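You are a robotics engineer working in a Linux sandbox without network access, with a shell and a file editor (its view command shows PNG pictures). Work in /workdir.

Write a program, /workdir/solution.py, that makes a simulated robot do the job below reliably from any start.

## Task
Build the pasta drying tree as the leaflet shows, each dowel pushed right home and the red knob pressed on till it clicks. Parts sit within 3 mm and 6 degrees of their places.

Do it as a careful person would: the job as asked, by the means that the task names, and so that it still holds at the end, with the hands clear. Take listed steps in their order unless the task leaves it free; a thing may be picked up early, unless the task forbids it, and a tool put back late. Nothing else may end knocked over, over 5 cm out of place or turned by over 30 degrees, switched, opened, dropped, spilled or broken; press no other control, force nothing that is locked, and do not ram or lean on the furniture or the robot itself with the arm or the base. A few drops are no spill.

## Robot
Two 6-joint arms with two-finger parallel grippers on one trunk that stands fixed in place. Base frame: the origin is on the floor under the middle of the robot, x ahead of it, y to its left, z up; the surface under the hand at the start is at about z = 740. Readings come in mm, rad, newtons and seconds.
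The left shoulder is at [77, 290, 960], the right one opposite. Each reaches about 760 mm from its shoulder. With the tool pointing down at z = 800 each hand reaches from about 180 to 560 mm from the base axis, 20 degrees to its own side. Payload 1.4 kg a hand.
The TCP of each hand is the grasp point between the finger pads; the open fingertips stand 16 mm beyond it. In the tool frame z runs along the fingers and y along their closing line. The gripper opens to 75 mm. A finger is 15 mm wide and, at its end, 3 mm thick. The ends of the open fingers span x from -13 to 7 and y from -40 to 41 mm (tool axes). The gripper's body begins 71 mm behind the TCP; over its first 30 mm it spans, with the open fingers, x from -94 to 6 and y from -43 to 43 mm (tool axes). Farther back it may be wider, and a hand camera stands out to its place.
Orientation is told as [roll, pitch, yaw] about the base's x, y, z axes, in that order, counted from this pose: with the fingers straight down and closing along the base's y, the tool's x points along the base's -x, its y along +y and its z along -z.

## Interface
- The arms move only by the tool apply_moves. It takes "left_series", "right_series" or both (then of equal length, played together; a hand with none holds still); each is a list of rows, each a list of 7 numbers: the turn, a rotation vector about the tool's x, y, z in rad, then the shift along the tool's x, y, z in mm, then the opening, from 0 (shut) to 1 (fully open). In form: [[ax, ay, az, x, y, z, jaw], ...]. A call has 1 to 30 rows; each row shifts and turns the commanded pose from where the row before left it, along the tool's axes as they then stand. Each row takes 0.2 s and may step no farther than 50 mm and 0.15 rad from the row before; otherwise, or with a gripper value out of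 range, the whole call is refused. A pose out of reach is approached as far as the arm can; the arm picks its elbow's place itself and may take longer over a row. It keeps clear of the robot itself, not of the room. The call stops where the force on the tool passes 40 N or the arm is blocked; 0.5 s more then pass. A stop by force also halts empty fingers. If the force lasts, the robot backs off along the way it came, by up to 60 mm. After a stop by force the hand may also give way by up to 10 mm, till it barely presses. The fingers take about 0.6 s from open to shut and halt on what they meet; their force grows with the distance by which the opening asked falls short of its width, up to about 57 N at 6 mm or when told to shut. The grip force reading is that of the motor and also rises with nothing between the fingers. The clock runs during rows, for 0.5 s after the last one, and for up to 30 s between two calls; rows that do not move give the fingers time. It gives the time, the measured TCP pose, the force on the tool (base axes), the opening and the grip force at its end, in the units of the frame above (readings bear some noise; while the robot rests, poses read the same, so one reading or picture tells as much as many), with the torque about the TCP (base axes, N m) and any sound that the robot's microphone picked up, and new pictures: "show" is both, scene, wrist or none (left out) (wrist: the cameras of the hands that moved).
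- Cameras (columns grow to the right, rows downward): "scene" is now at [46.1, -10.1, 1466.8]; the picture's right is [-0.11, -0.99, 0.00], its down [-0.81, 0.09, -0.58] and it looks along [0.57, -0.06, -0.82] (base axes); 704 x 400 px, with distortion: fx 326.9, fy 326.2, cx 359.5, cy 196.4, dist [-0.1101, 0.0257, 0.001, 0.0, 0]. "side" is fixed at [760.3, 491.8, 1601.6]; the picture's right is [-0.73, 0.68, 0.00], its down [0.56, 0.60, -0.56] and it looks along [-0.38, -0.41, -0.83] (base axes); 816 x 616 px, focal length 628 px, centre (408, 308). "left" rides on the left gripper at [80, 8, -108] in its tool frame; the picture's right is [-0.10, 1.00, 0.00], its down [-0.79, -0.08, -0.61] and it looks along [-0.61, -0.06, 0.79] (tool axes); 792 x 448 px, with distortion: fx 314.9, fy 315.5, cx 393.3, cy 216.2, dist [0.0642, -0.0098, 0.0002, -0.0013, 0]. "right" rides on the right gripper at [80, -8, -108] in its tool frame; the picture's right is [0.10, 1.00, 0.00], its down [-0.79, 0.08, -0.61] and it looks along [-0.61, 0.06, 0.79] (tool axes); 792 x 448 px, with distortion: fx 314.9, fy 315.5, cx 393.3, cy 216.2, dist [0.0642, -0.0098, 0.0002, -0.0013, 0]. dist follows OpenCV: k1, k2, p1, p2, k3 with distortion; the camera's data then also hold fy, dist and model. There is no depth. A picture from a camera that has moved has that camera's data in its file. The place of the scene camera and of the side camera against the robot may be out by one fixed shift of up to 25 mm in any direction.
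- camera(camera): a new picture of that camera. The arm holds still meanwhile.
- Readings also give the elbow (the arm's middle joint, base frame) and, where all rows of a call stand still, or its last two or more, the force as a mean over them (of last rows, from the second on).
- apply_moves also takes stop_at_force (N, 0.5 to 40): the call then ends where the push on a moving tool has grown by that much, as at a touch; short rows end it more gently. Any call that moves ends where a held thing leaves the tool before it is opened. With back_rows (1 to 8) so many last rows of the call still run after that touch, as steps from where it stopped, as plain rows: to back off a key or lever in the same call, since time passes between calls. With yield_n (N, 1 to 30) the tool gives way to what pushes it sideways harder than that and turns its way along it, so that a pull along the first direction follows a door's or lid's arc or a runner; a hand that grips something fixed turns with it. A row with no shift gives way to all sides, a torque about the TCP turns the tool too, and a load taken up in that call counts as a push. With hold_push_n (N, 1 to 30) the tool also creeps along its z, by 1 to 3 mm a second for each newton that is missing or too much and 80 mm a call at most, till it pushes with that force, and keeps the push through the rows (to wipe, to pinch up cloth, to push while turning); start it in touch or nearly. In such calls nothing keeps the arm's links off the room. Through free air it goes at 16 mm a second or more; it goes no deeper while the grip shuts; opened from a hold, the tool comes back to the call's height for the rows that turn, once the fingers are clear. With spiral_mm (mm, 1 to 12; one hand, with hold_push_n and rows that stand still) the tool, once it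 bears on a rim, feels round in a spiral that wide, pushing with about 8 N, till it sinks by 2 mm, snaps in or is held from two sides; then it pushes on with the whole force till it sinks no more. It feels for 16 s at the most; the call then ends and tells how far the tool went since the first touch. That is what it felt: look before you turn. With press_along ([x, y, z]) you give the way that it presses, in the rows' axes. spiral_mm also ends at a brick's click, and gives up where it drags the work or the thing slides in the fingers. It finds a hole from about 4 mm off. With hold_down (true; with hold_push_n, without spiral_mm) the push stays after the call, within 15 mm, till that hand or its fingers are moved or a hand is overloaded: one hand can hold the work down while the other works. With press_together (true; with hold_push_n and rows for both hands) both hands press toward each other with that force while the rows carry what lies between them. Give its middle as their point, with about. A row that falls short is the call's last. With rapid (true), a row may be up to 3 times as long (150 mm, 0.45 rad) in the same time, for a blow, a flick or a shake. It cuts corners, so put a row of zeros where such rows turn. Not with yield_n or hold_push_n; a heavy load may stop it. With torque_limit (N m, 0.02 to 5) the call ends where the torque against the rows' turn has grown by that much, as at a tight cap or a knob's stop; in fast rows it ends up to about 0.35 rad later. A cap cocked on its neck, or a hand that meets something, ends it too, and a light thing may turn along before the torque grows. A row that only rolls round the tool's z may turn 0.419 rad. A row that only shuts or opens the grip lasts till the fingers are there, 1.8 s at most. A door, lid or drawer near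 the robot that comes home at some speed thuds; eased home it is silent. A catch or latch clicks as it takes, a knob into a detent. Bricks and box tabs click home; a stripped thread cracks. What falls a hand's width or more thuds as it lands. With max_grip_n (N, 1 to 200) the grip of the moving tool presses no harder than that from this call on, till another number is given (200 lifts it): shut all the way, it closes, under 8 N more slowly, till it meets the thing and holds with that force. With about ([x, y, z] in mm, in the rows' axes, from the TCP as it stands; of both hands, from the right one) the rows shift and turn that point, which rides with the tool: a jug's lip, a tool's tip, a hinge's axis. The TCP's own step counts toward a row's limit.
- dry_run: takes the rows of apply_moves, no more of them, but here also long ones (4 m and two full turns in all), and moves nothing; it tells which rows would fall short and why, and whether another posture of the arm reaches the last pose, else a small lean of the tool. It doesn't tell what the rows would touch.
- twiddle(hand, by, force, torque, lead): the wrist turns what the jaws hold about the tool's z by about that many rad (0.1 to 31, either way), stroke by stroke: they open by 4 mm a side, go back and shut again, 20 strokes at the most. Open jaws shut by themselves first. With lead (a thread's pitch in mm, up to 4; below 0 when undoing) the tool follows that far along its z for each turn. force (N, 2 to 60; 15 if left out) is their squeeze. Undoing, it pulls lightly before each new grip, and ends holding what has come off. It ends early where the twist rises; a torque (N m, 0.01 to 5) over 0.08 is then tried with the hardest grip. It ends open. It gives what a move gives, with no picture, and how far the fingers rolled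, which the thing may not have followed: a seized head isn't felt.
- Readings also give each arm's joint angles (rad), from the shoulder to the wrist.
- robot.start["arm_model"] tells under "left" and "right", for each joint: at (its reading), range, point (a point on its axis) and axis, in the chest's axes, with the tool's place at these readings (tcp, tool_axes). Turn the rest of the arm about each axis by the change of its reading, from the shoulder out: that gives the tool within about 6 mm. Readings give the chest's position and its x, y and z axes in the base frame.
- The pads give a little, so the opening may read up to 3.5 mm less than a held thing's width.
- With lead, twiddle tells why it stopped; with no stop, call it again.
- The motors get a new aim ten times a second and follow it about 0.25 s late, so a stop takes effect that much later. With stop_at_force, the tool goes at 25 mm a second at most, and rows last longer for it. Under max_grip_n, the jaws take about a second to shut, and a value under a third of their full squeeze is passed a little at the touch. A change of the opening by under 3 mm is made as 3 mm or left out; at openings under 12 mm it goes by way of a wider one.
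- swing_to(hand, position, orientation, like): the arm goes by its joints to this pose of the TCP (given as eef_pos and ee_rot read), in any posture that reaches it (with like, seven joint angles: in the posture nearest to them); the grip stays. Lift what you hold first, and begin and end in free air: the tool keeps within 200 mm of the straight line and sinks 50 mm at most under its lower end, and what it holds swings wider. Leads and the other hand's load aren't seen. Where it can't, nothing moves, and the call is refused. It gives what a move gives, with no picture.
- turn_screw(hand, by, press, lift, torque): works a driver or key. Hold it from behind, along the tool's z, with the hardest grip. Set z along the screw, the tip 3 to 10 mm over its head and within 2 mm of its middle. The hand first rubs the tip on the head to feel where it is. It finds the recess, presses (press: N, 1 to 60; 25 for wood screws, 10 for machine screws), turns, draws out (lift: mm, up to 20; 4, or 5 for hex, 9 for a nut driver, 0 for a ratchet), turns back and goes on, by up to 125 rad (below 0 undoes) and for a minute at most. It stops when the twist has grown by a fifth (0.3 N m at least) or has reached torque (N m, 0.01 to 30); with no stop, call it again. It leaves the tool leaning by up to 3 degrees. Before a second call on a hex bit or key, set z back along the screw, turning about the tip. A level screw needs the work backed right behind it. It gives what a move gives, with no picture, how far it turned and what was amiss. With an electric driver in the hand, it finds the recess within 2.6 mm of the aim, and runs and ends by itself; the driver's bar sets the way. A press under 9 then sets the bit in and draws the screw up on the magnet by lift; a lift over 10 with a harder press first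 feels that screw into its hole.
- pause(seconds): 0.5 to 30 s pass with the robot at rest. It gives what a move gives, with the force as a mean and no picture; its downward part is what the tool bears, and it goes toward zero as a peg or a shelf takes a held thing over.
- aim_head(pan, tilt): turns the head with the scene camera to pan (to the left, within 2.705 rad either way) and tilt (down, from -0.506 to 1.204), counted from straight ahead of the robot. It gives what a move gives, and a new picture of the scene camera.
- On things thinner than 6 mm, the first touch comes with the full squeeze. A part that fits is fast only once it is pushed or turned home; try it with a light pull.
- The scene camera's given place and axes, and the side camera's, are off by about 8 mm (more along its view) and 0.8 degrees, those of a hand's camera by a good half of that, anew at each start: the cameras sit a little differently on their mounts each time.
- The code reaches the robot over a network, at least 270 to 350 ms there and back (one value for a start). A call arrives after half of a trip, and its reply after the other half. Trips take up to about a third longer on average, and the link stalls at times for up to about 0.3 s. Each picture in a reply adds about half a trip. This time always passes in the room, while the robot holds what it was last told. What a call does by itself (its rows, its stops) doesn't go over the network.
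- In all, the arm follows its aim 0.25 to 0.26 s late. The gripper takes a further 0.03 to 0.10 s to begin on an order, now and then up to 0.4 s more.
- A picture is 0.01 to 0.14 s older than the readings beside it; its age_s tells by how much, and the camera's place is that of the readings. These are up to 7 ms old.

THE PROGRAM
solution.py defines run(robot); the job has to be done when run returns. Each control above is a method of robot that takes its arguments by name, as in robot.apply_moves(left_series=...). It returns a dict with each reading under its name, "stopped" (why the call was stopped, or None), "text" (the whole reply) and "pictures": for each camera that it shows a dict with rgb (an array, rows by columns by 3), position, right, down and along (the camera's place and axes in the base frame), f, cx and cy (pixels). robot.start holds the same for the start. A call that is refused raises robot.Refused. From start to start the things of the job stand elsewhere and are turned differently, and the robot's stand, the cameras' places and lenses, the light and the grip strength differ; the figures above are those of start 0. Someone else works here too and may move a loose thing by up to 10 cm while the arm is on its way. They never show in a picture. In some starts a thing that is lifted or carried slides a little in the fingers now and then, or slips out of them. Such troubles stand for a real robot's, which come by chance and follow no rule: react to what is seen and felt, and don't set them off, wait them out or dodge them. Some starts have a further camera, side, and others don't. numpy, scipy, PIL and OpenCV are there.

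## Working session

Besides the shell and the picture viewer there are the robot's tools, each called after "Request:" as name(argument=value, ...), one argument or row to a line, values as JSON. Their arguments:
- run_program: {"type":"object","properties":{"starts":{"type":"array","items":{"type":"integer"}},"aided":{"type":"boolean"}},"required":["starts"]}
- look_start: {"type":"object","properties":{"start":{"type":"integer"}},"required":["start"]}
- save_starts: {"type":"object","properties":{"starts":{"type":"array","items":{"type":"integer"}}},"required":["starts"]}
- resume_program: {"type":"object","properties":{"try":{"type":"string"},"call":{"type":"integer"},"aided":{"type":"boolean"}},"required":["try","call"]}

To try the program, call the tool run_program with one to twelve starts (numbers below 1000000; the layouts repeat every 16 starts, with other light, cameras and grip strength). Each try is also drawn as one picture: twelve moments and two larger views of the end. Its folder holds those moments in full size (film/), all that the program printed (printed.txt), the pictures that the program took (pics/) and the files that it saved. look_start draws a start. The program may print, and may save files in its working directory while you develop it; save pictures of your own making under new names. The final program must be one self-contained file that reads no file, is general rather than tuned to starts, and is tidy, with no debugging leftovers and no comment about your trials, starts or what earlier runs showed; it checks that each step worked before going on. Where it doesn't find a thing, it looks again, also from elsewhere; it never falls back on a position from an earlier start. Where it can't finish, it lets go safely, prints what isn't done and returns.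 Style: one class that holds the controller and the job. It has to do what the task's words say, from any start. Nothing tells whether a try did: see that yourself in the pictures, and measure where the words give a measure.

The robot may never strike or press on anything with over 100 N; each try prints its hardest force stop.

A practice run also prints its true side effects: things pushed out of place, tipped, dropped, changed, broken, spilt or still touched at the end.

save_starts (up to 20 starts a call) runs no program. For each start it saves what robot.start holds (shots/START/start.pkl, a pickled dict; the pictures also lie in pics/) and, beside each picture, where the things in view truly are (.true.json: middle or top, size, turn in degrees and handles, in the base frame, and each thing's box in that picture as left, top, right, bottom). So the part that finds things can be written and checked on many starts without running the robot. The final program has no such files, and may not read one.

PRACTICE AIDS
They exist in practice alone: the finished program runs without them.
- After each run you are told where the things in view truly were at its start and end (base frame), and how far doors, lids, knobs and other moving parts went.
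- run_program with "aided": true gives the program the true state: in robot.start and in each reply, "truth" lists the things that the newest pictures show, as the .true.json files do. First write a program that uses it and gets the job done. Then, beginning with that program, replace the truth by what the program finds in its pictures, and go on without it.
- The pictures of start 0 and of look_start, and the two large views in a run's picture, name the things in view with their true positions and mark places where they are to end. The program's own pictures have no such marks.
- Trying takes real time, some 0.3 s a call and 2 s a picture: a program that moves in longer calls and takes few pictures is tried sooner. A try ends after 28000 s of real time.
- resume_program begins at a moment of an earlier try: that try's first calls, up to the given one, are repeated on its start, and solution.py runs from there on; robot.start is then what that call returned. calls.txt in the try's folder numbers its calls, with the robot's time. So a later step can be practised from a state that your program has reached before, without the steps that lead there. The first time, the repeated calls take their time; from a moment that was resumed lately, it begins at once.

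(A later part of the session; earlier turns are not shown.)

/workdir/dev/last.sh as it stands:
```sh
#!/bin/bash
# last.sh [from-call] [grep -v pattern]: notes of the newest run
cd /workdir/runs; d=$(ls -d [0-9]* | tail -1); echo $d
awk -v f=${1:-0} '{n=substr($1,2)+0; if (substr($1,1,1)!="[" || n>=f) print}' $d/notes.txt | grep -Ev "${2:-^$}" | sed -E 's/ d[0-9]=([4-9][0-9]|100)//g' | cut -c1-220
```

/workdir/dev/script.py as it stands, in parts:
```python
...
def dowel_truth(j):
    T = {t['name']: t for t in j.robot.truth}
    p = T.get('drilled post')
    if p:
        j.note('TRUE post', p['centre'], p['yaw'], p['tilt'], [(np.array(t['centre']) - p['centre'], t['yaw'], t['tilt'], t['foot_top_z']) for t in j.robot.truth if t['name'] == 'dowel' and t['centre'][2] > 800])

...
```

Request:
resume_program(
  try="013_start7",
  call=228,
  aided=true,
)

```text
start 7: the program ran to its end; ended at 491 s after 70 calls; force stops 0; side effects: dt head is still touched; dt arm4 is still touched; picture: runs/023_start7/film.png
truly, at the start (base frame, mm): pegged foot bar middle [445.0, 172.0, 768.0], turned -161.0 degrees; cross bar middle [511.0, -222.0, 755.0], turned -117.0 degrees; plain post middle [289.0, 24.0, 800.0], turned -126.0 degrees; drilled post middle [236.0, -247.0, 828.0], turned -137.0 degrees; dowel middle [233.0, 371.0, 761.0], turned -94.0 degrees; dowel middle [272.0, 368.0, 761.0], turned -94.0 degrees; dowel middle [312.0, 366.0, 761.0], turned -94.0 degrees; dowel middle [352.0, 363.0, 761.0], turned -94.0 degrees; dowel middle [392.0, 360.0, 761.0], turned -94.0 degrees; dowel middle [432.0, 358.0, 761.0], turned -94.0 degrees; dowel middle [472.0, 355.0, 761.0], turned -94.0 degrees; dowel middle [512.0, 353.0, 761.0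], turned -94.0 degrees; top knob middle [360.0, -371.0, 758.0], turned 38.0 degrees; dowel rest middle [372.0, 362.0, 751.0], turned -94.0 degrees
truly, at the end (base frame, mm): pegged foot bar middle [402.0, -12.0, 768.0], turned -170.0 degrees; cross bar middle [402.0, -12.0, 755.0], turned 10.0 degrees; plain post middle [401.0, -12.0, 831.0], turned -172.0 degrees; drilled post middle [401.0, -10.0, 954.0], turned -172.0 degrees; dowel middle [233.0, 371.0, 761.0], turned -94.0 degrees; dowel middle [273.0, 368.0, 761.0], turned -94.0 degrees; dowel middle [313.0, 366.0, 761.0], turned -94.0 degrees; dowel middle [352.0, 363.0, 761.0], turned -94.0 degrees; dowel middle [391.0, 73.0, 907.0], turned 96.0 degrees; dowel middle [432.0, 358.0, 761.0], turned -94.0 degrees; dowel middle [472.0, 355.0, 761.0], turned -94.0 degrees; dowel middle [512.0, 353.0, 761.0], turned -94.0 degrees; top knob middle [360.0, -371.0, 758.0], turned 38.0 degrees; dowel rest middle [372.0, 362.0, 751.0], turned -94.0 degrees; leaflet middle [726.0, 240.0, 873.0], turned -82.0 degrees
Traceback (most recent call last):
  File "solution.py", line 1368, in run
    push(j, name, seat)
    ~~~~^^^^^^^^^^^^^^^
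  File "solution.py", line 1377, in push
    r = j.send({h: j.paced(h, (j.posture(h, goals[h]) + j.trim[h] + j.bearing(h, home[:3, 3], sign * f * axis))[None], 8) for h, sign in (('left', -1), ('right', 1))})
  File "solution.py", line 986, in send
    raise RuntimeError(f'a move was stopped: {reply["stopped"]}')
RuntimeError: a move was stopped: stopped in row 3 (left hand): the arm was blocked (arm near the other arm); the commanded pose is now the measured one
```

```bash
cd /workdir/dev; ./last.sh 228 'see [lr]* .*[0-9] $|see l $' | sed 's/array//;s/TRUE post//' | cut -c1-170
```

```text
023_start7
[229 394s] STEADY -15.128387699099184 1.365241888187592 [ 4.33  0.   87.5 ] [-0.87 -0.   -0.5 ]
[238 406s]  [405.0, -15.0, 954.0] -159.0 0 []
[240 410s]  [405.0, -13.0, 954.0] -173.0 0 []
[240 410s] turned [ 1.29 -4.19  0.01 -0.23 -0.48  1.45] [ 1.  -0.6 -0.3]
[240 410s] room [[-32.68 -33.04 -25.47 -15.99  -9.21  -1.68   6.84  15.93  25.34  34.91  44.53]
[240 410s] PLAN dowel 8 0.6973080812551841 [  5.83   0.   138.21] [-0.77 -0.   -0.64]
[251 428s] gap 8.7 [-0.71 -0.02  0.66  0.12  0.2  -0.04]
[251 428s] CHECKPOINT picked
[258 442s] miss dowel 8 [ 0.86  1.3  -0.4 ] [ 0.6  -0.03 -0.16]
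[261 446s] miss dowel 8 [0.89 0.97 0.54] [ 0.17 -0.17  0.12]
[264 449s] miss dowel 8 [-0.98 -0.09  0.44] [0.32 0.35 0.15]
[267 452s] miss dowel 8 [-0.4  -0.4   0.55] [0.04 0.1  0.23]
[270 456s] miss dowel 8 [ 0.39 -0.45 27.06] [0.12 0.03 0.55]
[270 456s] CHECKPOINT entered
[273 459s] miss dowel 8 [ 0.52 -0.31 25.02] [ 0.16 -0.1   0.34]
[273 459s]  [405.0, -12.0, 954.0] -173.0 0 [(([-12., 106., -45.]), 96.0, 1, [903.0, 914.0])]
[273 459s] f 3 3.7934614812661556 -3.2668829868974445 [-0.02  0.   -0.01 -0.02  0.04 -0.  ] [ 0.01  0.01 -0.01 -0.05 -0.05  0.02] [15, 20]
[276 463s] miss dowel 8 [ 0.45 -0.22 25.06] [ 0.27 -0.02  0.55]
[276 463s]  [405.0, -12.0, 954.0] -173.0 0 [(([-12., 106., -45.]), 96.0, 0, [903.0, 914.0])]
[276 463s] f 6 6.237619169446513 -6.084069560271977 [-0.04  0.   -0.02 -0.06  0.08 -0.01] [ 0.02  0.01 -0.02 -0.1  -0.1   0.04] [31, 43]
[279 467s] miss dowel 8 [ 0.43 -0.19 24.97] [0.35 0.02 0.57]
[279 467s]  [406.0, -12.0, 954.0] -173.0 0 [(([-13., 106., -45.]), 96.0, 0, [904.0, 914.0])]
[279 467s] f 9 10.679748672248753 -10.811073562956489 [-0.05  0.   -0.02 -0.09  0.12 -0.  ] [ 0.04  0.01 -0.02 -0.15 -0.15  0.07] [44, 66]
[282 471s] miss dowel 8 [ 0.27 -0.08 23.86] [ 0.41 -0.14  0.44]
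[282 471s]  [406.0, -13.0, 954.0] -173.0 0 [(([-13., 106., -45.]), 96.0, 1, [903.0, 914.0])]
[282 471s] f 12 12.430736854876026 -11.961660773540164 [-0.06  0.   -0.03 -0.11  0.17  0.  ] [ 0.05  0.   -0.03 -0.19 -0.21  0.09] [57, 88]
[285 474s] miss dowel 8 [ 0.25  0.   19.37] [-0.   -0.14  0.05]
[285 474s]  [406.0, -12.0, 954.0] -173.0 0 [(([-11., 100., -45.]), 96.0, 1, [903.0, 914.0])]
[285 474s] f 14 14.157018192043 -14.755192062604152 [-0.06  0.   -0.03 -0.12  0.19 -0.  ] [ 0.06  0.   -0.03 -0.22 -0.24  0.1 ] [64, 103]
[288 478s] miss dowel 8 [ 0.31  0.25 12.76] [-0.15 -0.28 -0.11]
[288 478s]  [406.0, -11.0, 954.0] -172.0 0 [(([-10.,  93., -46.]), 96.0, 2, [902.0, 915.0])]
[288 478s] f 16 14.302603058288213 -16.09237947544597 [-0.06 -0.   -0.03 -0.13  0.22  0.  ] [ 0.07  0.   -0.04 -0.25 -0.27  0.13] [72, 117]
[291 481s] miss dowel 8 [0.31 0.56 6.31] [ 0.   -0.33 -0.02]
[291 481s]  [406.0, -11.0, 954.0] -172.0 1 [(([ -9.,  87., -46.]), 96.0, 1, [902.0, 915.0])]
[291 481s] f 18 16.104085391890415 -17.072021059102955 [-0.07 -0.   -0.04 -0.16  0.24  0.  ] [ 0.08 -0.   -0.04 -0.28 -0.31  0.14] [82, 133]
[294 485s] miss dowel 8 [0.18 0.56 2.5 ] [ 0.29 -0.12  0.17]
[294 485s]  [406.0, -11.0, 954.0] -172.0 1 [(([ -9.,  83., -46.]), 96.0, 1, [902.0, 915.0])]
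[294 485s] f 20 21.292866222292055 -19.725294659569077 [-0.09  0.   -0.05 -0.19  0.26  0.01] [ 0.09 -0.   -0.05 -0.31 -0.34  0.15] [94, 147]
[297 488s] miss dowel 8 [0.1  0.67 2.26] [0.34 0.05 0.45]
[297 488s]  [407.0, -12.0, 954.0] -172.0 1 [(([-10.,  83., -45.]), 96.0, 1, [903.0, 915.0])]
[297 488s] f 22 23.788195124847334 -21.78040596356345 [-0.1   0.   -0.05 -0.23  0.29  0.  ] [ 0.1  -0.   -0.05 -0.34 -0.38  0.17] [107, 163]
[298 491s] TEXT ["left joints allow a turn about the tool's z of: [0.873, -3.316]", "right joints allow a turn about the tool's z of: [1.571, -2.618]", 'stops so far: 1',
[298 491s] Traceback (most recent call last):
  File "solution.py", line 1368, in run
    push(j, name, seat)
    ~~~~^^^^^^^^^^^^^^^
  File "solution.py", line 1377, in push
    r = j.send({h: j.paced(h, (j.posture(h, goals[h]) + j.trim[h] + j.bearing(h, home[:3, 3], sign * f * axis))[None], 8) for h, sign in (('left', -1), ('right', 1))})
  File "solution.py", line 986, in send
    raise RuntimeError(f'a move was stopped: {reply["stopped"]}')
RuntimeError: a move was stopped: stopped in row 3 (left hand): the arm was blocked (arm near the other arm); the commanded pose is now the measured one
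```

```bash
cd /workdir/dev; ls; wc -l src/*.py *.py; cat build.sh; cat last.sh
```

```text
base.py
build.sh
cal.pkl
cal2.pkl
debug.py
dims.py
fingerfit.py
fingerfit2.py
fitlib.py
kin.py
last.sh
main.py
mont.py
mounts.pkl
off.py
script.py
script_dowel.py
script_mount.py
src
survey_test.py
t.py
t2.py
t3.py
t4.py
vis.py
    96 src/10_geometry.py
    95 src/20_robot.py
   189 src/30_shapes.py
   144 src/40_pictures.py
   270 src/50_filter.py
   100 src/55_survey.py
   162 src/60_motion.py
   167 src/70_steps.py
     3 src/90_run.py
    28 base.py
    97 debug.py
    36 dims.py
    24 fingerfit.py
    65 fingerfit2.py
    23 fitlib.py
    36 kin.py
  1223 main.py
    13 mont.py
     5 off.py
    64 script.py
    48 script_dowel.py
    47 script_mount.py
    15 survey_test.py
     9 t.py
    21 t2.py
    18 t3.py
    37 t4.py
   242 vis.py
  3277 total
#!/bin/bash
# build.sh [debug]
cd /workdir/dev
cat src/[1-8]*.py > main.py
if [ "$1" = debug ]; then (cat main.py; grep -v '^exec(open' debug.py; cat script.py) > ../solution.py; else cat main.py src/9*.py > ../solution.py; fi
#!/bin/bash
# last.sh [from-call] [grep -v pattern]: notes of the newest run
cd /workdir/runs; d=$(ls -d [0-9]* | tail -1); echo $d
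awk -v f=${1:-0} '{n=substr($1,2)+0; if (substr($1,1,1)!="[" || n>=f) print}' $d/notes.txt | grep -Ev "${2:-^$}" | sed -E 's/ d[0-9]=([4-9][0-9]|100)//g' | cut -c1-220
```

```bash
cd /workdir/dev; cat src/0*.py src/10_geometry.py src/20_robot.py
```

```text
"""Builds the pasta drying tree with two soft arms.

One Kalman filter holds the places of the parts together with the errors of the arms and cameras, and is
fed with the edges that the cameras see. Lengths are in mm, angles in rad, poses are 4 x 4 matrices.
"""

from types import SimpleNamespace as Box

import cv2
import numpy as np
from scipy.spatial import ConvexHull
from scipy.spatial.transform import Rotation

# ---------------------------------------------------------------------------------------------- poses

X, Y, Z = np.eye(3)
DEGREE = np.pi / 180


def length(vectors):
    return np.linalg.norm(vectors, axis=-1)


def unit(vectors):
    return vectors / np.maximum(length(vectors), 1e-12)[..., None]


def frame(at=(0, 0, 0), axes=np.eye(3)):
    """A pose, or a stack of poses, from its origin and its axes (as columns)."""
    pose = np.zeros(np.broadcast_shapes(np.shape(at)[:-1], np.shape(axes)[:-2]) + (4, 4))
    pose[..., :3, :3], pose[..., :3, 3], pose[..., 3, 3] = axes, at, 1
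    return pose


def shift(x=0.0, y=0.0, z=0.0):
    return frame(np.stack(np.broadcast_arrays(x, y, z), -1))


def spin(axis, angle):
    vectors = np.multiply.outer(angle, axis)
    return frame(axes=Rotation.from_rotvec(vectors.reshape(-1, 3)).as_matrix().reshape(vectors.shape + (3,)))


def twist(six):
    return frame(six[:3], cv2.Rodrigues(np.array(six[3:], float))[0])


def twist_of(pose):
    return np.r_[pose[:3, 3], Rotation.from_matrix(pose[:3, :3]).as_rotvec()]


def inverse(pose):
    back = np.swapaxes(pose[..., :3, :3], -1, -2)
    return frame(-(back @ pose[..., :3, 3:])[..., 0], back)


def carry(pose, points):
    moved = np.atleast_2d(points) @ np.swapaxes(pose[..., :3, :3], -1, -2) + pose[..., None, :3, 3]
    return moved[..., 0, :] if np.ndim(points) == 1 else moved


def adjoint(pose):
    """Turns a small motion along a pose's own axes into one along its parent's."""
    axes = pose[:3, :3]
    return np.block([[axes, np.cross(pose[:3, 3], axes.T).T], [np.zeros((3, 3)), axes]])


def glide(start, end, shares):
    """Poses on the straight way between two poses."""
    step = twist_of(inverse(start) @ end)
    return np.array([start @ twist(step * share) for share in shares])


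def heading(vector):
    return np.arctan2(vector[..., 1], vector[..., 0])


def wrapped(angle, period=2 * np.pi):
    return (angle + period / 2) % period - period / 2


def mesh(*ranges):
    """All combinations of the given values, one flat array for each."""
    return [values.ravel() for values in np.meshgrid(*ranges, indexing='ij')]


def spread(shifts, degrees):
    """The covariance of a pose from its standard deviations."""
    return np.diag(np.r_[np.broadcast_to(shifts, 3), np.broadcast_to(degrees, 3) * DEGREE] ** 2)


def hand_down(pitch=0.0, yaw=0.0):
    """The hand's attitude with the fingers down, then tipped forward by pitch and turned by yaw."""
    return spin(Z, yaw) @ spin(Y, np.pi - np.asarray(pitch))


# ---------------------------------------------------------------------------------------------- the robot

HANDS = ('left', 'right')
OTHER = {'left': 'right', 'right': 'left'}
SHOULDER = {'left': np.array([60.0, 300.0, 960.0]), 'right': np.array([60.0, -300.0, 960.0])}
HIP, UPPER_ARM, FOREARM, CRANK, WRIST = 20.0, 264.0, 252.3, 0.2402, 74.0
WRIST_TO_TCP = np.array([44.0, 0.0, 166.3])
JOINT_LOW = np.array([-2.3, -1.45, 0.5, -1.5, -1.3, -2.0])
JOINT_HIGH = np.array([2.3, 2.0, 2.9, 1.5, 1.3, 2.0])
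JOINT_STIFFNESS = np.array([80.0, 80.0, 80.0, 10.0, 10.0, 10.0]) * 1000   # N mm per rad
JOINT_FRICTION = np.array([2.5, 3.5, 3.5, 3.0, 3.0, 3.0]) / 1000          # rad by which a joint trails its aim
JOINT_LEVER = np.array([450.0, 450.0, 350.0, 250.0, 200.0, 150.0])        # mm of travel per rad, roughly
FULL_GAP = 75.0
PARK = {'left': shift(200, 480, 1000) @ hand_down(0.2, 0.9), 'right': shift(200, -480, 1000) @ hand_down(0.2, -0.9)}
ROBOT_PLATE = (shift(-32, 0, 845), np.array([200.0, 430.0, 35.0]))
ARM_FOOT = np.array([62.0, 62.0, 60.0])
ROBOT_MAST = (shift(-20, 0, 1200), np.array([70.0, 70.0, 340.0]))

# The left finger in the tool frame, with y counted from the pad: cross sections, and the edges that its camera sees.
FINGER_SECTIONS = ([(6.3, -0.9, 17), (6.3, 2.3, 17), (-3, -0.6, 17), (-3, 2.3, 17)],
                   [(6.3, 0.9, -13), (6.3, 7.5, -13), (-30, 0.8, -13), (-30, 7.5, -13)],
                   [(6.4, 3.7, -62), (6.4, 24, -52), (6.4, 24, -62), (-75, 3.7, -62), (-75, 24, -62)])
FINGER_EDGES = (((6.3, -0.69, 13.8), (6.38, 2.81, -45.3)), ((-6.2, -0.37, 12.6), (-36.8, 1.23, -20.9)),
                ((6.1, 2.86, 13.1), (6.19, 7.0, -10.1)), ((6.22, 8.32, -14.9), (6.53, 22.8, -50.0)))
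# Balls (x, y, z, radius) that fill one finger, and the rest of the hand with its camera.
FINGER_BALLS = np.array([(2, 1, 12.5, 4.5), (-1, 2, 3, 8), (-3, 4, -12, 10), (-20, 4, -13, 9), (-7, 8, -33, 14),
                         (-35, 8, -35, 14), (-10, 12, -52, 16), (-40, 12, -54, 16)], float)
HAND_BALLS = np.array([(x, y, -86, 27) for x in (-70, -44, -18) for y in (-32, 0, 32)]
                      + [(-44, 0, -128, 38), (-44, 0, -166, 42), (82, 0, -115, 25), (35, 0, -118, 22)], float)
# Balls along the arm: after which joint, how far towards the next, and the radius.
LINK_BALLS = ((1, 0.4, 45), (1, 0.7, 45), (2, 0, 55), (2, 0.25, 48), (2, 0.5, 42), (2, 0.75, 40), (3, 0, 45))


def arm_at(hand, joints):
    """The tool's pose, and a point on and the direction of each joint's axis, for one or many postures."""
    swing, shoulder, elbow, nod, wag, roll = np.moveaxis(joints, -1, 0)
    links = [frame(SHOULDER[hand]) @ spin(Z, swing)]
    links.append(links[-1] @ shift(x=HIP) @ spin(Y, shoulder))
    links.append(links[-1] @ shift(z=UPPER_ARM) @ spin(Y, elbow - CRANK))
    links.append(links[-1] @ shift(z=FOREARM) @ spin(Y, nod + CRANK))
    links.append(links[-1] @ shift(z=WRIST) @ spin(X, wag))
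    links.append(links[-1] @ spin(Z, roll))
    return Box(tool=links[-1] @ frame(WRIST_TO_TCP), links=links, points=np.stack([link[..., :3, 3] for link in links], -2),
               axes=np.stack([link[..., :3, k] for link, k in zip(links, (2, 1, 1, 1, 0, 2))], -2))


def joints_at(hand, tool):
    """The elbow-up posture for one or many tool poses; a pose beyond reach gives a stretched elbow."""
    wrist = carry(tool, -WRIST_TO_TCP) - SHOULDER[hand]
    swing = heading(wrist)
    axes = spin(Z, -swing) @ tool
    pitch = np.arctan2(axes[..., 0, 2], axes[..., 2, 2]) % (2 * np.pi)
    out = length(wrist[..., :2]) - HIP - WRIST * np.sin(pitch)
    up = wrist[..., 2] - WRIST * np.cos(pitch)
    bend = np.arccos(np.clip((out ** 2 + up ** 2 - UPPER_ARM ** 2 - FOREARM ** 2) / (2 * UPPER_ARM * FOREARM), -1, 1))
    shoulder = np.arctan2(out, up) - np.arctan2(FOREARM * np.sin(bend), UPPER_ARM + FOREARM * np.cos(bend))
    return np.stack([swing, shoulder, bend + CRANK, pitch - shoulder - bend - CRANK,
                     -np.arcsin(np.clip(axes[..., 1, 2], -1, 1)), np.arctan2(axes[..., 1, 0], axes[..., 1, 1])], -1)


def leeway(joints):
    """The least distance of any joint from its limit; below 0 the posture is out of reach."""
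    return np.minimum(joints - JOINT_LOW, JOINT_HIGH - joints).min(-1)


def strain(joints):
    """A cost that prefers postures with a straight wrist and room to spare."""
    return 0.6 * joints[..., 4] ** 2 + 0.25 * joints[..., 5] ** 2 + 12 * np.clip(0.2 - leeway(joints), 0, None)


def place_balls(pose, balls):
    centres = carry(pose, balls[:, :3])
    return np.concatenate([centres, np.broadcast_to(balls[:, 3:], centres.shape[:-1] + (1,))], -1)


def finger_balls(gap):
    return np.vstack([(FINGER_BALLS + (0, gap / 2, 0, 0)) * (1, side, 1, 1) for side in (-1, 1)])


def link_balls(arm):
    """Balls that fill the upper arm, the forearm and the wrist."""
    centres = np.stack([arm.points[..., k, :] * (1 - s) + arm.points[..., k + 1, :] * s for k, s, _ in LINK_BALLS], -2)
    return np.concatenate([centres, np.broadcast_to([[r] for *_, r in LINK_BALLS], centres.shape[:-1] + (1,))], -1)


def gap_to_box(balls, pose, half):
    beyond = np.abs((balls[..., :3] - pose[:3, 3]) @ pose[:3, :3]) - half
    return (length(np.maximum(beyond, 0)) + np.minimum(beyond.max(-1), 0) - balls[..., 3]).min(-1)


def gap_to_balls(balls, others):
    square = (balls[..., :3] ** 2).sum(-1)[..., None] + (others[:, :3] ** 2).sum(-1) - 2 * balls[..., :3] @ others[:, :3].T
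    return (np.sqrt(np.maximum(square, 0)) - balls[..., 3:] - others[:, 3]).min((-1, -2))

cat: 'src/0*.py': No such file or directory
```

```bash
cd /workdir/dev; cat src/30_shapes.py src/40_pictures.py
```

```text
# ---------------------------------------------------------------------------------------------- the parts

def slab(x0, x1, y0, y1, z0, z1):
    return np.column_stack(mesh((x0, x1), (y0, y1), (z0, z1))).astype(float)


def tenon(z0, z1):
    return np.vstack([slab(-12, 12, -8, 8, z0, z1 - 2), slab(-10, 10, -6, 6, z1, z1)])


def lathe(profile, sides):
    angles = (np.arange(sides) + 0.5) * 2 * np.pi / sides
    return np.vstack([np.c_[r * np.cos(angles), r * np.sin(angles), np.full(sides, z)] for r, z in profile])


def octagon(height):
    radius = 20 / np.cos(np.pi / 8)
    return lathe([(radius, 0), (radius, height)], 8)


def planes_of(corners):
    return np.unique(np.round(ConvexHull(corners).equations, 5), axis=0)


def within(solids, points):
    inside = [(points @ planes[:, :3].T + planes[:, 3]).max(1) < 0 for planes in solids]
    return np.any([np.zeros(len(points), bool)] + inside, 0)


def edge_rows(corners, step):
    """Samples along the edges of a convex piece: point, tangent, and the normals of the two faces."""
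    corners = np.unique(np.round(corners, 6), axis=0)
    hull, rows = ConvexHull(corners), []
    for face, neighbours in enumerate(hull.neighbors):
        for corner, other in enumerate(neighbours):
            first, second = hull.equations[[face, other], :3]
            if other > face and first @ second < 0.9999:
                a, b = corners[np.delete(hull.simplices[face], corner)]
                count = max(1, round(length(b - a) / step))
                rows += [(a + (b - a) * (k + 0.5) / count, unit(b - a), first, second) for k in range(count)]
    return np.array(rows)


def mark_rows(points, tangents, normal):
    """Samples of a line that is drawn on a face."""
    return np.stack(np.broadcast_arrays(points, unit(tangents), normal, normal), 1)


def shape(pieces, step=3.0, marks=()):
    """A body of convex pieces: its solids, and samples of all edges but the seams between the pieces."""
    solids, kept = [planes_of(piece) for piece in pieces], list(marks)
    for k, piece in enumerate(pieces):
        rows, others = edge_rows(piece, step), solids[:k] + solids[k + 1:]
        keep = ~within(others, rows[:, 0] + 0.02 * (rows[:, 2] + rows[:, 3]))
        for near, far in ((2, 3), (3, 2)):
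            normal = rows[:, near].copy()
            onward = rows[:, 0] + 0.05 * unit(rows[:, far] - normal * np.sum(normal * rows[:, far], 1, keepdims=True))
            below, above = within(others, onward - 0.02 * normal), within(others, onward + 0.02 * normal)
            keep &= above | ~below
            rows[below & above, far] = normal[below & above]
        kept.append(rows[keep])
    points, tangents, first, second = np.swapaxes(np.concatenate(kept), 0, 1)
    bend = np.sum(first * second, 1)
    return Box(solids=solids, points=points, tangents=tangents, first=first, second=second,
               smooth=(bend > 0.8) & (bend < 0.9999), sunk=1.7 * within(solids, points + 0.1 * unit(first + second)))


def kind(label, pieces, bulk, step=3.0, marks=(), pits=(), tracked=True, lean=0.0):
    """A kind of thing. bulk: boxes round it, the main one first. pits: the mouths of its dark holes."""
    boxes = [(frame((corners.max(0) + corners.min(0)) / 2), np.ptp(corners, axis=0) / 2) for corners in bulk]
    balls = []
    for pose, half in boxes:
        radius = half.min()
        places = mesh(*[np.linspace(radius - h, h - radius, int(np.ceil(min(h / radius, 12)))) for h in half])
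        balls += [(*centre, radius) for centre in np.column_stack(places) + pose[:3, 3]]
    boxes = [(spin(Y, lean) @ pose, half) for pose, half in boxes]
    pieces = [carry(spin(Y, lean), piece) for piece in pieces]
    return Box(label=label, fine=shape(pieces, step, marks), rough=shape(bulk[:1], max(step, boxes[0][1].max() / 7)),
               boxes=boxes, balls=np.array(balls), middle=boxes[0][0][:3, 3], pits=pits, tracked=tracked,
               pitch=np.clip(np.median(boxes[0][1]) / 3, 4, 12))


def rim_of(mouth):
    """The dark rim of a countersunk hole."""
    angles = np.arange(16) * np.pi / 8
    ring = np.c_[np.cos(angles), np.sin(angles), 0 * angles] @ mouth[:3, :3].T
    return mark_rows(carry(mouth, -Z) + 5.3 * ring, np.cross(mouth[:3, 2], ring), mouth[:3, 2])


def gripper_solids(gap):
    pieces = [slab(62, 102, -20, 20, -140, -90), slab(-80, -8, -36, 36, -210, -120), slab(-94, 6.4, -50, 50, -120, -61)]
    for side in (-1, 1):
        pieces += [(np.array(a + b) + (0, gap / 2, 0)) * (1, side, 1) for a, b in zip(FINGER_SECTIONS, FINGER_SECTIONS[1:])]
    return [planes_of(piece) for piece in pieces]


def finger_marks(gap):
    rows = []
    for side in (-1, 1):
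        for ends in FINGER_EDGES:
            a, b = (np.array(ends) + (0, gap / 2, 0)) * (1, side, 1)
            rows.append(mark_rows(np.linspace(a, b, 16), b - a, X))
    return shape([], marks=rows)


# Each part has its origin at the middle of the end that goes on first, and is pushed home against its z.
TABLE = 740.0
BAR_HEIGHT, PLAIN_HEIGHT, DRILLED_HEIGHT, KNOB_CENTRE = 30.0, 95.0, 165.0, 21.5
DOWEL_LENGTH, HOLE_DEPTH, RACK_HEIGHT = 190.0, 32.0, 21.0
LAID = spin(Y, np.pi / 2) @ spin(Z, np.pi)   # takes z to x, and x up
MOUTHS = [spin(Z, (k - 2) * np.pi / 4) @ shift(20, 0, 45 + 15 * k) @ LAID for k in range(8)]
DOWEL_SEATS = [mouth @ shift(z=-HOLE_DEPTH) for mouth in MOUTHS]
KNOB_PROFILE = [(15.5 * np.cos(a), KNOB_CENTRE + 15.5 * np.sin(a)) for a in np.arange(-45, 90, 15) * DEGREE]

FOOT = kind('foot bar', [slab(-140, -25.3, -25, 25, 0, 30), slab(25.3, 140, -25, 25, 0, 30),
                         slab(-25.3, 25.3, -25, 25, 0, 15), tenon(15, 56)],
            [slab(-140, 140, -25, 25, 0, 30), slab(-12, 12, -8, 8, 30, 56)])
CROSS = kind('cross bar', [slab(-25, 25, -140, -25.4, 0, 30), slab(-25, 25, 25.4, 140, 0, 30),
                           slab(-25, 25, -25.4, -8.25, 15, 30), slab(-25, 25, 8.25, 25.4, 15, 30),
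                           slab(-25, -12.3, -8.25, 8.25, 15, 30), slab(12.3, 25, -8.25, 8.25, 15, 30)],
             [slab(-25, 25, -140, 140, 0, 30)], pits=[shift(z=30)])
PLAIN = kind('plain post', [octagon(PLAIN_HEIGHT), tenon(PLAIN_HEIGHT, 121)],
             [slab(-19, 19, -19, 19, 0, 102), slab(-12, 12, -8, 8, 102, 121)], 2.0)
DRILLED = kind('drilled post', [octagon(DRILLED_HEIGHT), lathe([(5, DRILLED_HEIGHT), (5, 176), (4, 177)], 24)],
               [slab(-19, 19, -19, 19, 0, DRILLED_HEIGHT), slab(-5, 5, -5, 5, DRILLED_HEIGHT, 177)], 2.0,
               [rim_of(mouth) for mouth in MOUTHS], MOUTHS)
DOWEL = kind('dowel', [lathe([(3.5, 0), (5, 1.5), (5, DOWEL_LENGTH - 1.5), (3.5, DOWEL_LENGTH)], 24)],
             [slab(-4.5, 4.5, -4.5, 4.5, 0, DOWEL_LENGTH)])
KNOB = kind('knob', [lathe(KNOB_PROFILE, 32), lathe([(12.5, 0), (12.5, 11)], 32)], [slab(-13, 13, -13, 13, 4, 35)])
RACK = kind('dowel rest', [slab(-72, 72, -154, 154, 0, 6)], [slab(-72, 72, -154, 154, 0, 7), slab(-72, -60, -154, 154, 7, 23),
                                                           slab(60, 72, -154, 154, 7, 23)], 20.0, tracked=False)
LEAFLET = kind('leaflet', [slab(0, 4, -220, 220, 0, 310)], [slab(0, 40, -230, 230, 0, 315)], 20.0,
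               tracked=False, lean=28 * DEGREE)
LINK_SOLIDS = [planes_of(slab(-50, 50, -50, 50, -40, 300))]
POSTS = ('plain', 'drilled')
DOWELS = [f'dowel {k + 1}' for k in range(8)]
KINDS = {'foot': FOOT, 'cross': CROSS, 'drilled': DRILLED, 'plain': PLAIN, 'knob': KNOB,
         **dict.fromkeys(DOWELS, DOWEL), 'rack': RACK, 'leaflet': LEAFLET}
# The ways in which a part may rest on the table, each with the turns (degrees) at which it is looked for.
STANCES = {'foot': [(frame(), np.arange(0, 180, 4))], 'cross': [(frame(), np.arange(0, 180, 4))],
           'drilled': [(frame(), np.arange(0, 90, 30))], 'plain': [(frame(), np.arange(0, 90, 30))],
           'knob': [(frame(), np.arange(0, 90, 30))], 'dowel': [(shift(z=RACK_HEIGHT) @ LAID, np.arange(0, 180, 3))]}
STAND_OFF, LIFT = 55.0, 40.0


def grips(points, pitches, yaws, widths, costs, base=frame()):
    """Poses of the hand on a part: the pads at each point, the hand tipped and turned by so many degrees."""
    poses = base @ frame(points) @ hand_down(pitches * DEGREE, yaws * DEGREE) @ shift(z=-5)
    return Box(poses=poses, widths=widths + 0 * costs, costs=costs, opening=min(FULL_GAP, np.max(widths) + 24))


def foot_grips():
    pitches, yaws = mesh(np.arange(-10, 56, 8), np.arange(0, 360, 90))
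    return grips((0, 0, 46), pitches, yaws, np.where(yaws % 180, 24, 16), (pitches / 45) ** 2 + 0.2 * (yaws % 180 > 0))


def cross_grips():
    places, pitches, yaws = mesh((-115, -85, -60, -46, 46, 60, 85, 115), np.arange(-30, 51, 10), (90, 270))
    return grips(np.c_[0 * places, places, 0 * places + 18], pitches, yaws, 50, (places / 55) ** 2 + (pitches / 45) ** 2)


def post_grips(height):
    depths, pitches, yaws = mesh((16, 32, 48), np.arange(0, 66, 8), np.arange(0, 360, 45))
    return grips(np.outer(height - depths, Z), pitches, yaws, 40, ((pitches - 15) / 40) ** 2 + np.abs(depths - 32) / 60)


def knob_grips():
    pitches, yaws = mesh(np.arange(0, 51, 10), np.arange(0, 360, 15))
    return grips((0, 0, KNOB_CENTRE), pitches, yaws, 31, ((pitches - 20) / 40) ** 2)


def dowel_grips():
    places, pitches = mesh((115, 125, 135, 145, 175), np.arange(0, 51, 5))
    costs = ((pitches - 50) / 40) ** 2 + ((places - 135) / 40) ** 2
    return grips(np.outer(places, X), pitches, 180, 10, costs, inverse(LAID) @ shift(z=2))


def steadying_grips(hole):
    """Grips on the drilled post that leave a hole free and back it with a finger."""
    heights, pitches = mesh(MOUTHS[hole][2, 3] + np.array([-40, -32, 24, 32, 40]), np.arange(20, 61, 8))
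    heights, pitches = heights[heights < DRILLED_HEIGHT - 5], pitches[heights < DRILLED_HEIGHT - 5]
    costs = ((pitches - 40) / 30) ** 2 + np.abs(heights - MOUTHS[hole][2, 3] - 24) / 50
    return grips(np.outer(heights, Z), pitches, heading(MOUTHS[hole][:3, 2]) / DEGREE - 90, 40, costs)


GRIPS = {'foot': foot_grips(), 'cross': cross_grips(), 'plain': post_grips(PLAIN_HEIGHT), 'drilled': post_grips(DRILLED_HEIGHT),
         'knob': knob_grips(), **dict.fromkeys(DOWELS, dowel_grips())}


# ---------------------------------------------------------------------------------------------- pictures

def view_of(camera, picture):
    """A picture made ready for measuring. Its tone is high on wood and on the knob, and low on the table."""
    axes = Rotation.from_matrix(np.c_[picture['right'], picture['down'], picture['along']]).as_matrix()
    image = cv2.GaussianBlur(np.asarray(picture['rgb'], np.float32), (0, 0), 0.7)
    red, _, blue = np.moveaxis(np.log(image + 15), -1, 0)
    return Box(camera=camera, image=image, tone=red - blue + 0.5 * np.minimum(blue, 4.3),
               given=frame(picture['position'], axes), focal=np.array([picture['f'], picture.get('fy', picture['f'])]),
               centre=np.array([picture['cx'], picture['cy']]) - 0.5, dist=np.asarray(picture.get('dist', np.zeros(5)), float))


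def project(view, points):
    """Pixels of points in the camera's frame."""
    depth = np.maximum(points[..., 2], 1e-3)
    x, y = points[..., 0] / depth, points[..., 1] / depth
    k1, k2, p1, p2, k3 = view.dist
    r2 = np.minimum(x * x + y * y, 2.5)
    gain = 1 + r2 * (k1 + r2 * (k2 + r2 * k3))
    bent = (x * gain + 2 * p1 * x * y + p2 * (r2 + 2 * x * x), y * gain + p1 * (r2 + 2 * y * y) + 2 * p2 * x * y)
    return np.stack(bent, -1) * view.focal + view.centre


def in_picture(view, points, border=4):
    pixels = project(view, points)
    return (points[..., 2] > 15) & np.all((pixels > border) & (pixels < np.array(view.tone.shape[::-1]) - 1 - border), -1)


def sample(image, pixels, method=cv2.INTER_LINEAR):
    """Values of an image at a two-dimensional array of pixels."""
    pixels = np.clip(pixels, -5000, 5000).astype(np.float32)
    return cv2.remap(image, pixels[..., 0], pixels[..., 1], method, borderMode=cv2.BORDER_REPLICATE)


def hidden(points, eye, solids, margin):
    """Which points lie behind one of the solids, grown by margin, as seen from eye."""
    covered = np.zeros(len(points), bool)
    for planes in solids:
        start = planes[:, :3] @ eye + planes[:, 3] - margin
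        slope = (points - eye) @ planes[:, :3].T
        cross = -start / np.where(np.abs(slope) < 1e-9, 1e-9, slope)
        covered |= np.where(slope < -1e-9, cross, 0).max(1) < np.where(slope < -1e-9, 1, cross).min(1).clip(None, 1)
    return covered


def visible(view, points, blockers):
    """Which points of the camera's frame show. blockers: (solids, their pose in that frame, margin)."""
    shown = in_picture(view, points)
    for solids, pose, margin in blockers:
        if shown.any():
            back = inverse(pose)
            shown[shown] = ~hidden(carry(back, points[shown]), back[:3, 3], solids, margin)
    return shown


def outline(view, model, pose, blockers=()):
    """The numbers of a shape's edge samples that show, and which of them lie on its silhouette."""
    sight = inverse(pose)[:3, 3] - model.points
    first, second = np.sum(sight * model.first, 1) > 0, np.sum(sight * model.second, 1) > 0
    picks = np.flatnonzero(np.where(model.smooth, first ^ second, first | second))
    points = model.points[picks] + model.sunk[picks, None] * unit(sight[picks])
    picks = picks[visible(view, carry(pose, points), [(model.solids, pose, -0.05), *blockers])]
    return picks, (first ^ second)[picks]


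def trace(view, model, pose, picks):
    """Where edge samples lie in the picture, their outward normals, and how they move with the shape's pose."""
    points = carry(pose, model.points[picks])
    pixels = project(view, points)
    by_shift = np.stack([project(view, points + 0.01 * axis) - pixels for axis in (X, Y, Z)], -1) * 100
    along = unit(np.einsum('nij,nj->ni', by_shift, model.tangents[picks] @ pose[:3, :3].T))
    outward = np.einsum('nij,nj->ni', by_shift, (model.first[picks] + model.second[picks]) @ pose[:3, :3].T)
    normals = np.c_[-along[:, 1], along[:, 0]]
    normals *= np.where(np.sum(outward * normals, 1) < 0, -1, 1)[:, None]
    return Box(pixels=pixels, normals=normals, scale=view.focal[0] / points[:, 2],
               slopes=np.concatenate([by_shift, np.cross(points[:, None], by_shift)], -1))


def edges_near(view, line, reach):
    """For each sample the three strongest edges within reach: offsets along its normal, and trust from 0 to 1."""
    steps = np.arange(-reach - 1, reach + 1.01, 0.5)
    across = line.pixels[:, None] + steps[:, None] * line.normals[:, None]
    along = (line.normals[:, ::-1] * (1, -1))[:, None]
    profile = sum(sample(view.image, across + side * along, cv2.INTER_CUBIC) for side in (-1.5, 0, 1.5)) / 3
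    slope = length(profile[:, 2:] - profile[:, :-2])
    before, middle, after = slope[:, :-2], slope[:, 1:-1], slope[:, 2:]
    peaks = np.where((middle > before) & (middle >= after), middle, 0)
    places = steps[2:-2] + 0.25 * (before - after) / np.minimum(before - 2 * middle + after, -1e-6)
    best = np.argsort(-peaks, 1)[:, :3]
    strength = np.take_along_axis(peaks, best, 1) * np.clip(110 / (profile.mean((1, 2)) + 25), 0.9, 2.2)[:, None]
    trust = np.clip(strength / 14 - 0.15, 0, 1) * (0.7 + 0.3 * strength / (strength[:, :1] + 1e-6))
    return np.take_along_axis(places, best, 1), trust


def contrast(tone, inner, outer):
    """From -1 to 1: how much more like wood the inner pixels are than the outer ones; 0 where the tone is blanked."""
    return np.nan_to_num(np.tanh((sample(tone, inner) - sample(tone, outer)) / 0.4))


def scan(view, eye, tone, thing, stances, spots):
    """Tries a thing in every stance on every spot; gives the poses and how well their silhouettes fit."""
    back, model, scores = inverse(eye), thing.rough, []
    gap = min(7.0, thing.boxes[0][1].min() + 1.5)
    for stance in stances:
        points = carry(stance, model.points) + spots[:, None]
        tangents, first, second = (v @ stance[:3, :3].T for v in (model.tangents, model.first, model.second))
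        sight = eye[:3, 3] - points
        rim = (np.sum(sight * first, -1) > 0) ^ (np.sum(sight * second, -1) > 0)
        used = rim.any(0)
        outward = unit(np.cross(tangents[used], sight[:, used]))
        outward *= gap * np.sign(np.sum(outward * (first + second)[used], -1, keepdims=True))
        inner, outer = (project(view, carry(back, points[:, used] + side * outward)) for side in (-0.7, 1))
        scores.append(np.sum(contrast(tone, inner, outer) * rim[:, used], 1) / rim.sum(1))
    return (frame(spots) @ stances[:, None]).reshape(-1, 4, 4), np.concatenate(scores)


def largest_blob(mask, size):
    opened = cv2.morphologyEx(mask.astype(np.uint8), cv2.MORPH_OPEN, np.ones((size, size)))
    labels = cv2.connectedComponents(opened)[1]
    return labels == 1 + np.argmax(np.bincount(labels.ravel(), minlength=2)[1:])


def blank(view, eye, tone, thing, pose):
    """Blanks the part of a tone picture that a thing covers."""
    cover = np.zeros(tone.shape, np.uint8)
    for centre, half in thing.boxes:
        corners = carry(inverse(eye) @ pose @ centre, slab(-1, 1, -1, 1, -1, 1) * half)
        cv2.fillConvexPoly(cover, cv2.convexHull(np.round(project(view, corners)).astype(np.int32)), 1)
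    tone[cover > 0] = np.nan


def darkness(view, thing, pose, blockers=()):
    """How dark the picture is where a thing at this pose (in the camera's frame) has its holes, summed over them."""
    total = 0.0
    for pit in thing.pits:
        mouth = pose @ pit
        facing = -unit(mouth[:3, 3]) @ mouth[:3, 2]
        points = carry(mouth, np.array([(0, 0, 0.2), (16, 0, 0.2), (-16, 0, 0.2)]))
        if facing > 0.2 and visible(view, points[:1], blockers)[0]:
            hole, *beside = np.log(sample(view.image, project(view, points)[None])[0, :, 0] + 10)
            total += np.clip(np.mean(beside) - hole, 0, 1.5) - 0.25
    return total
```

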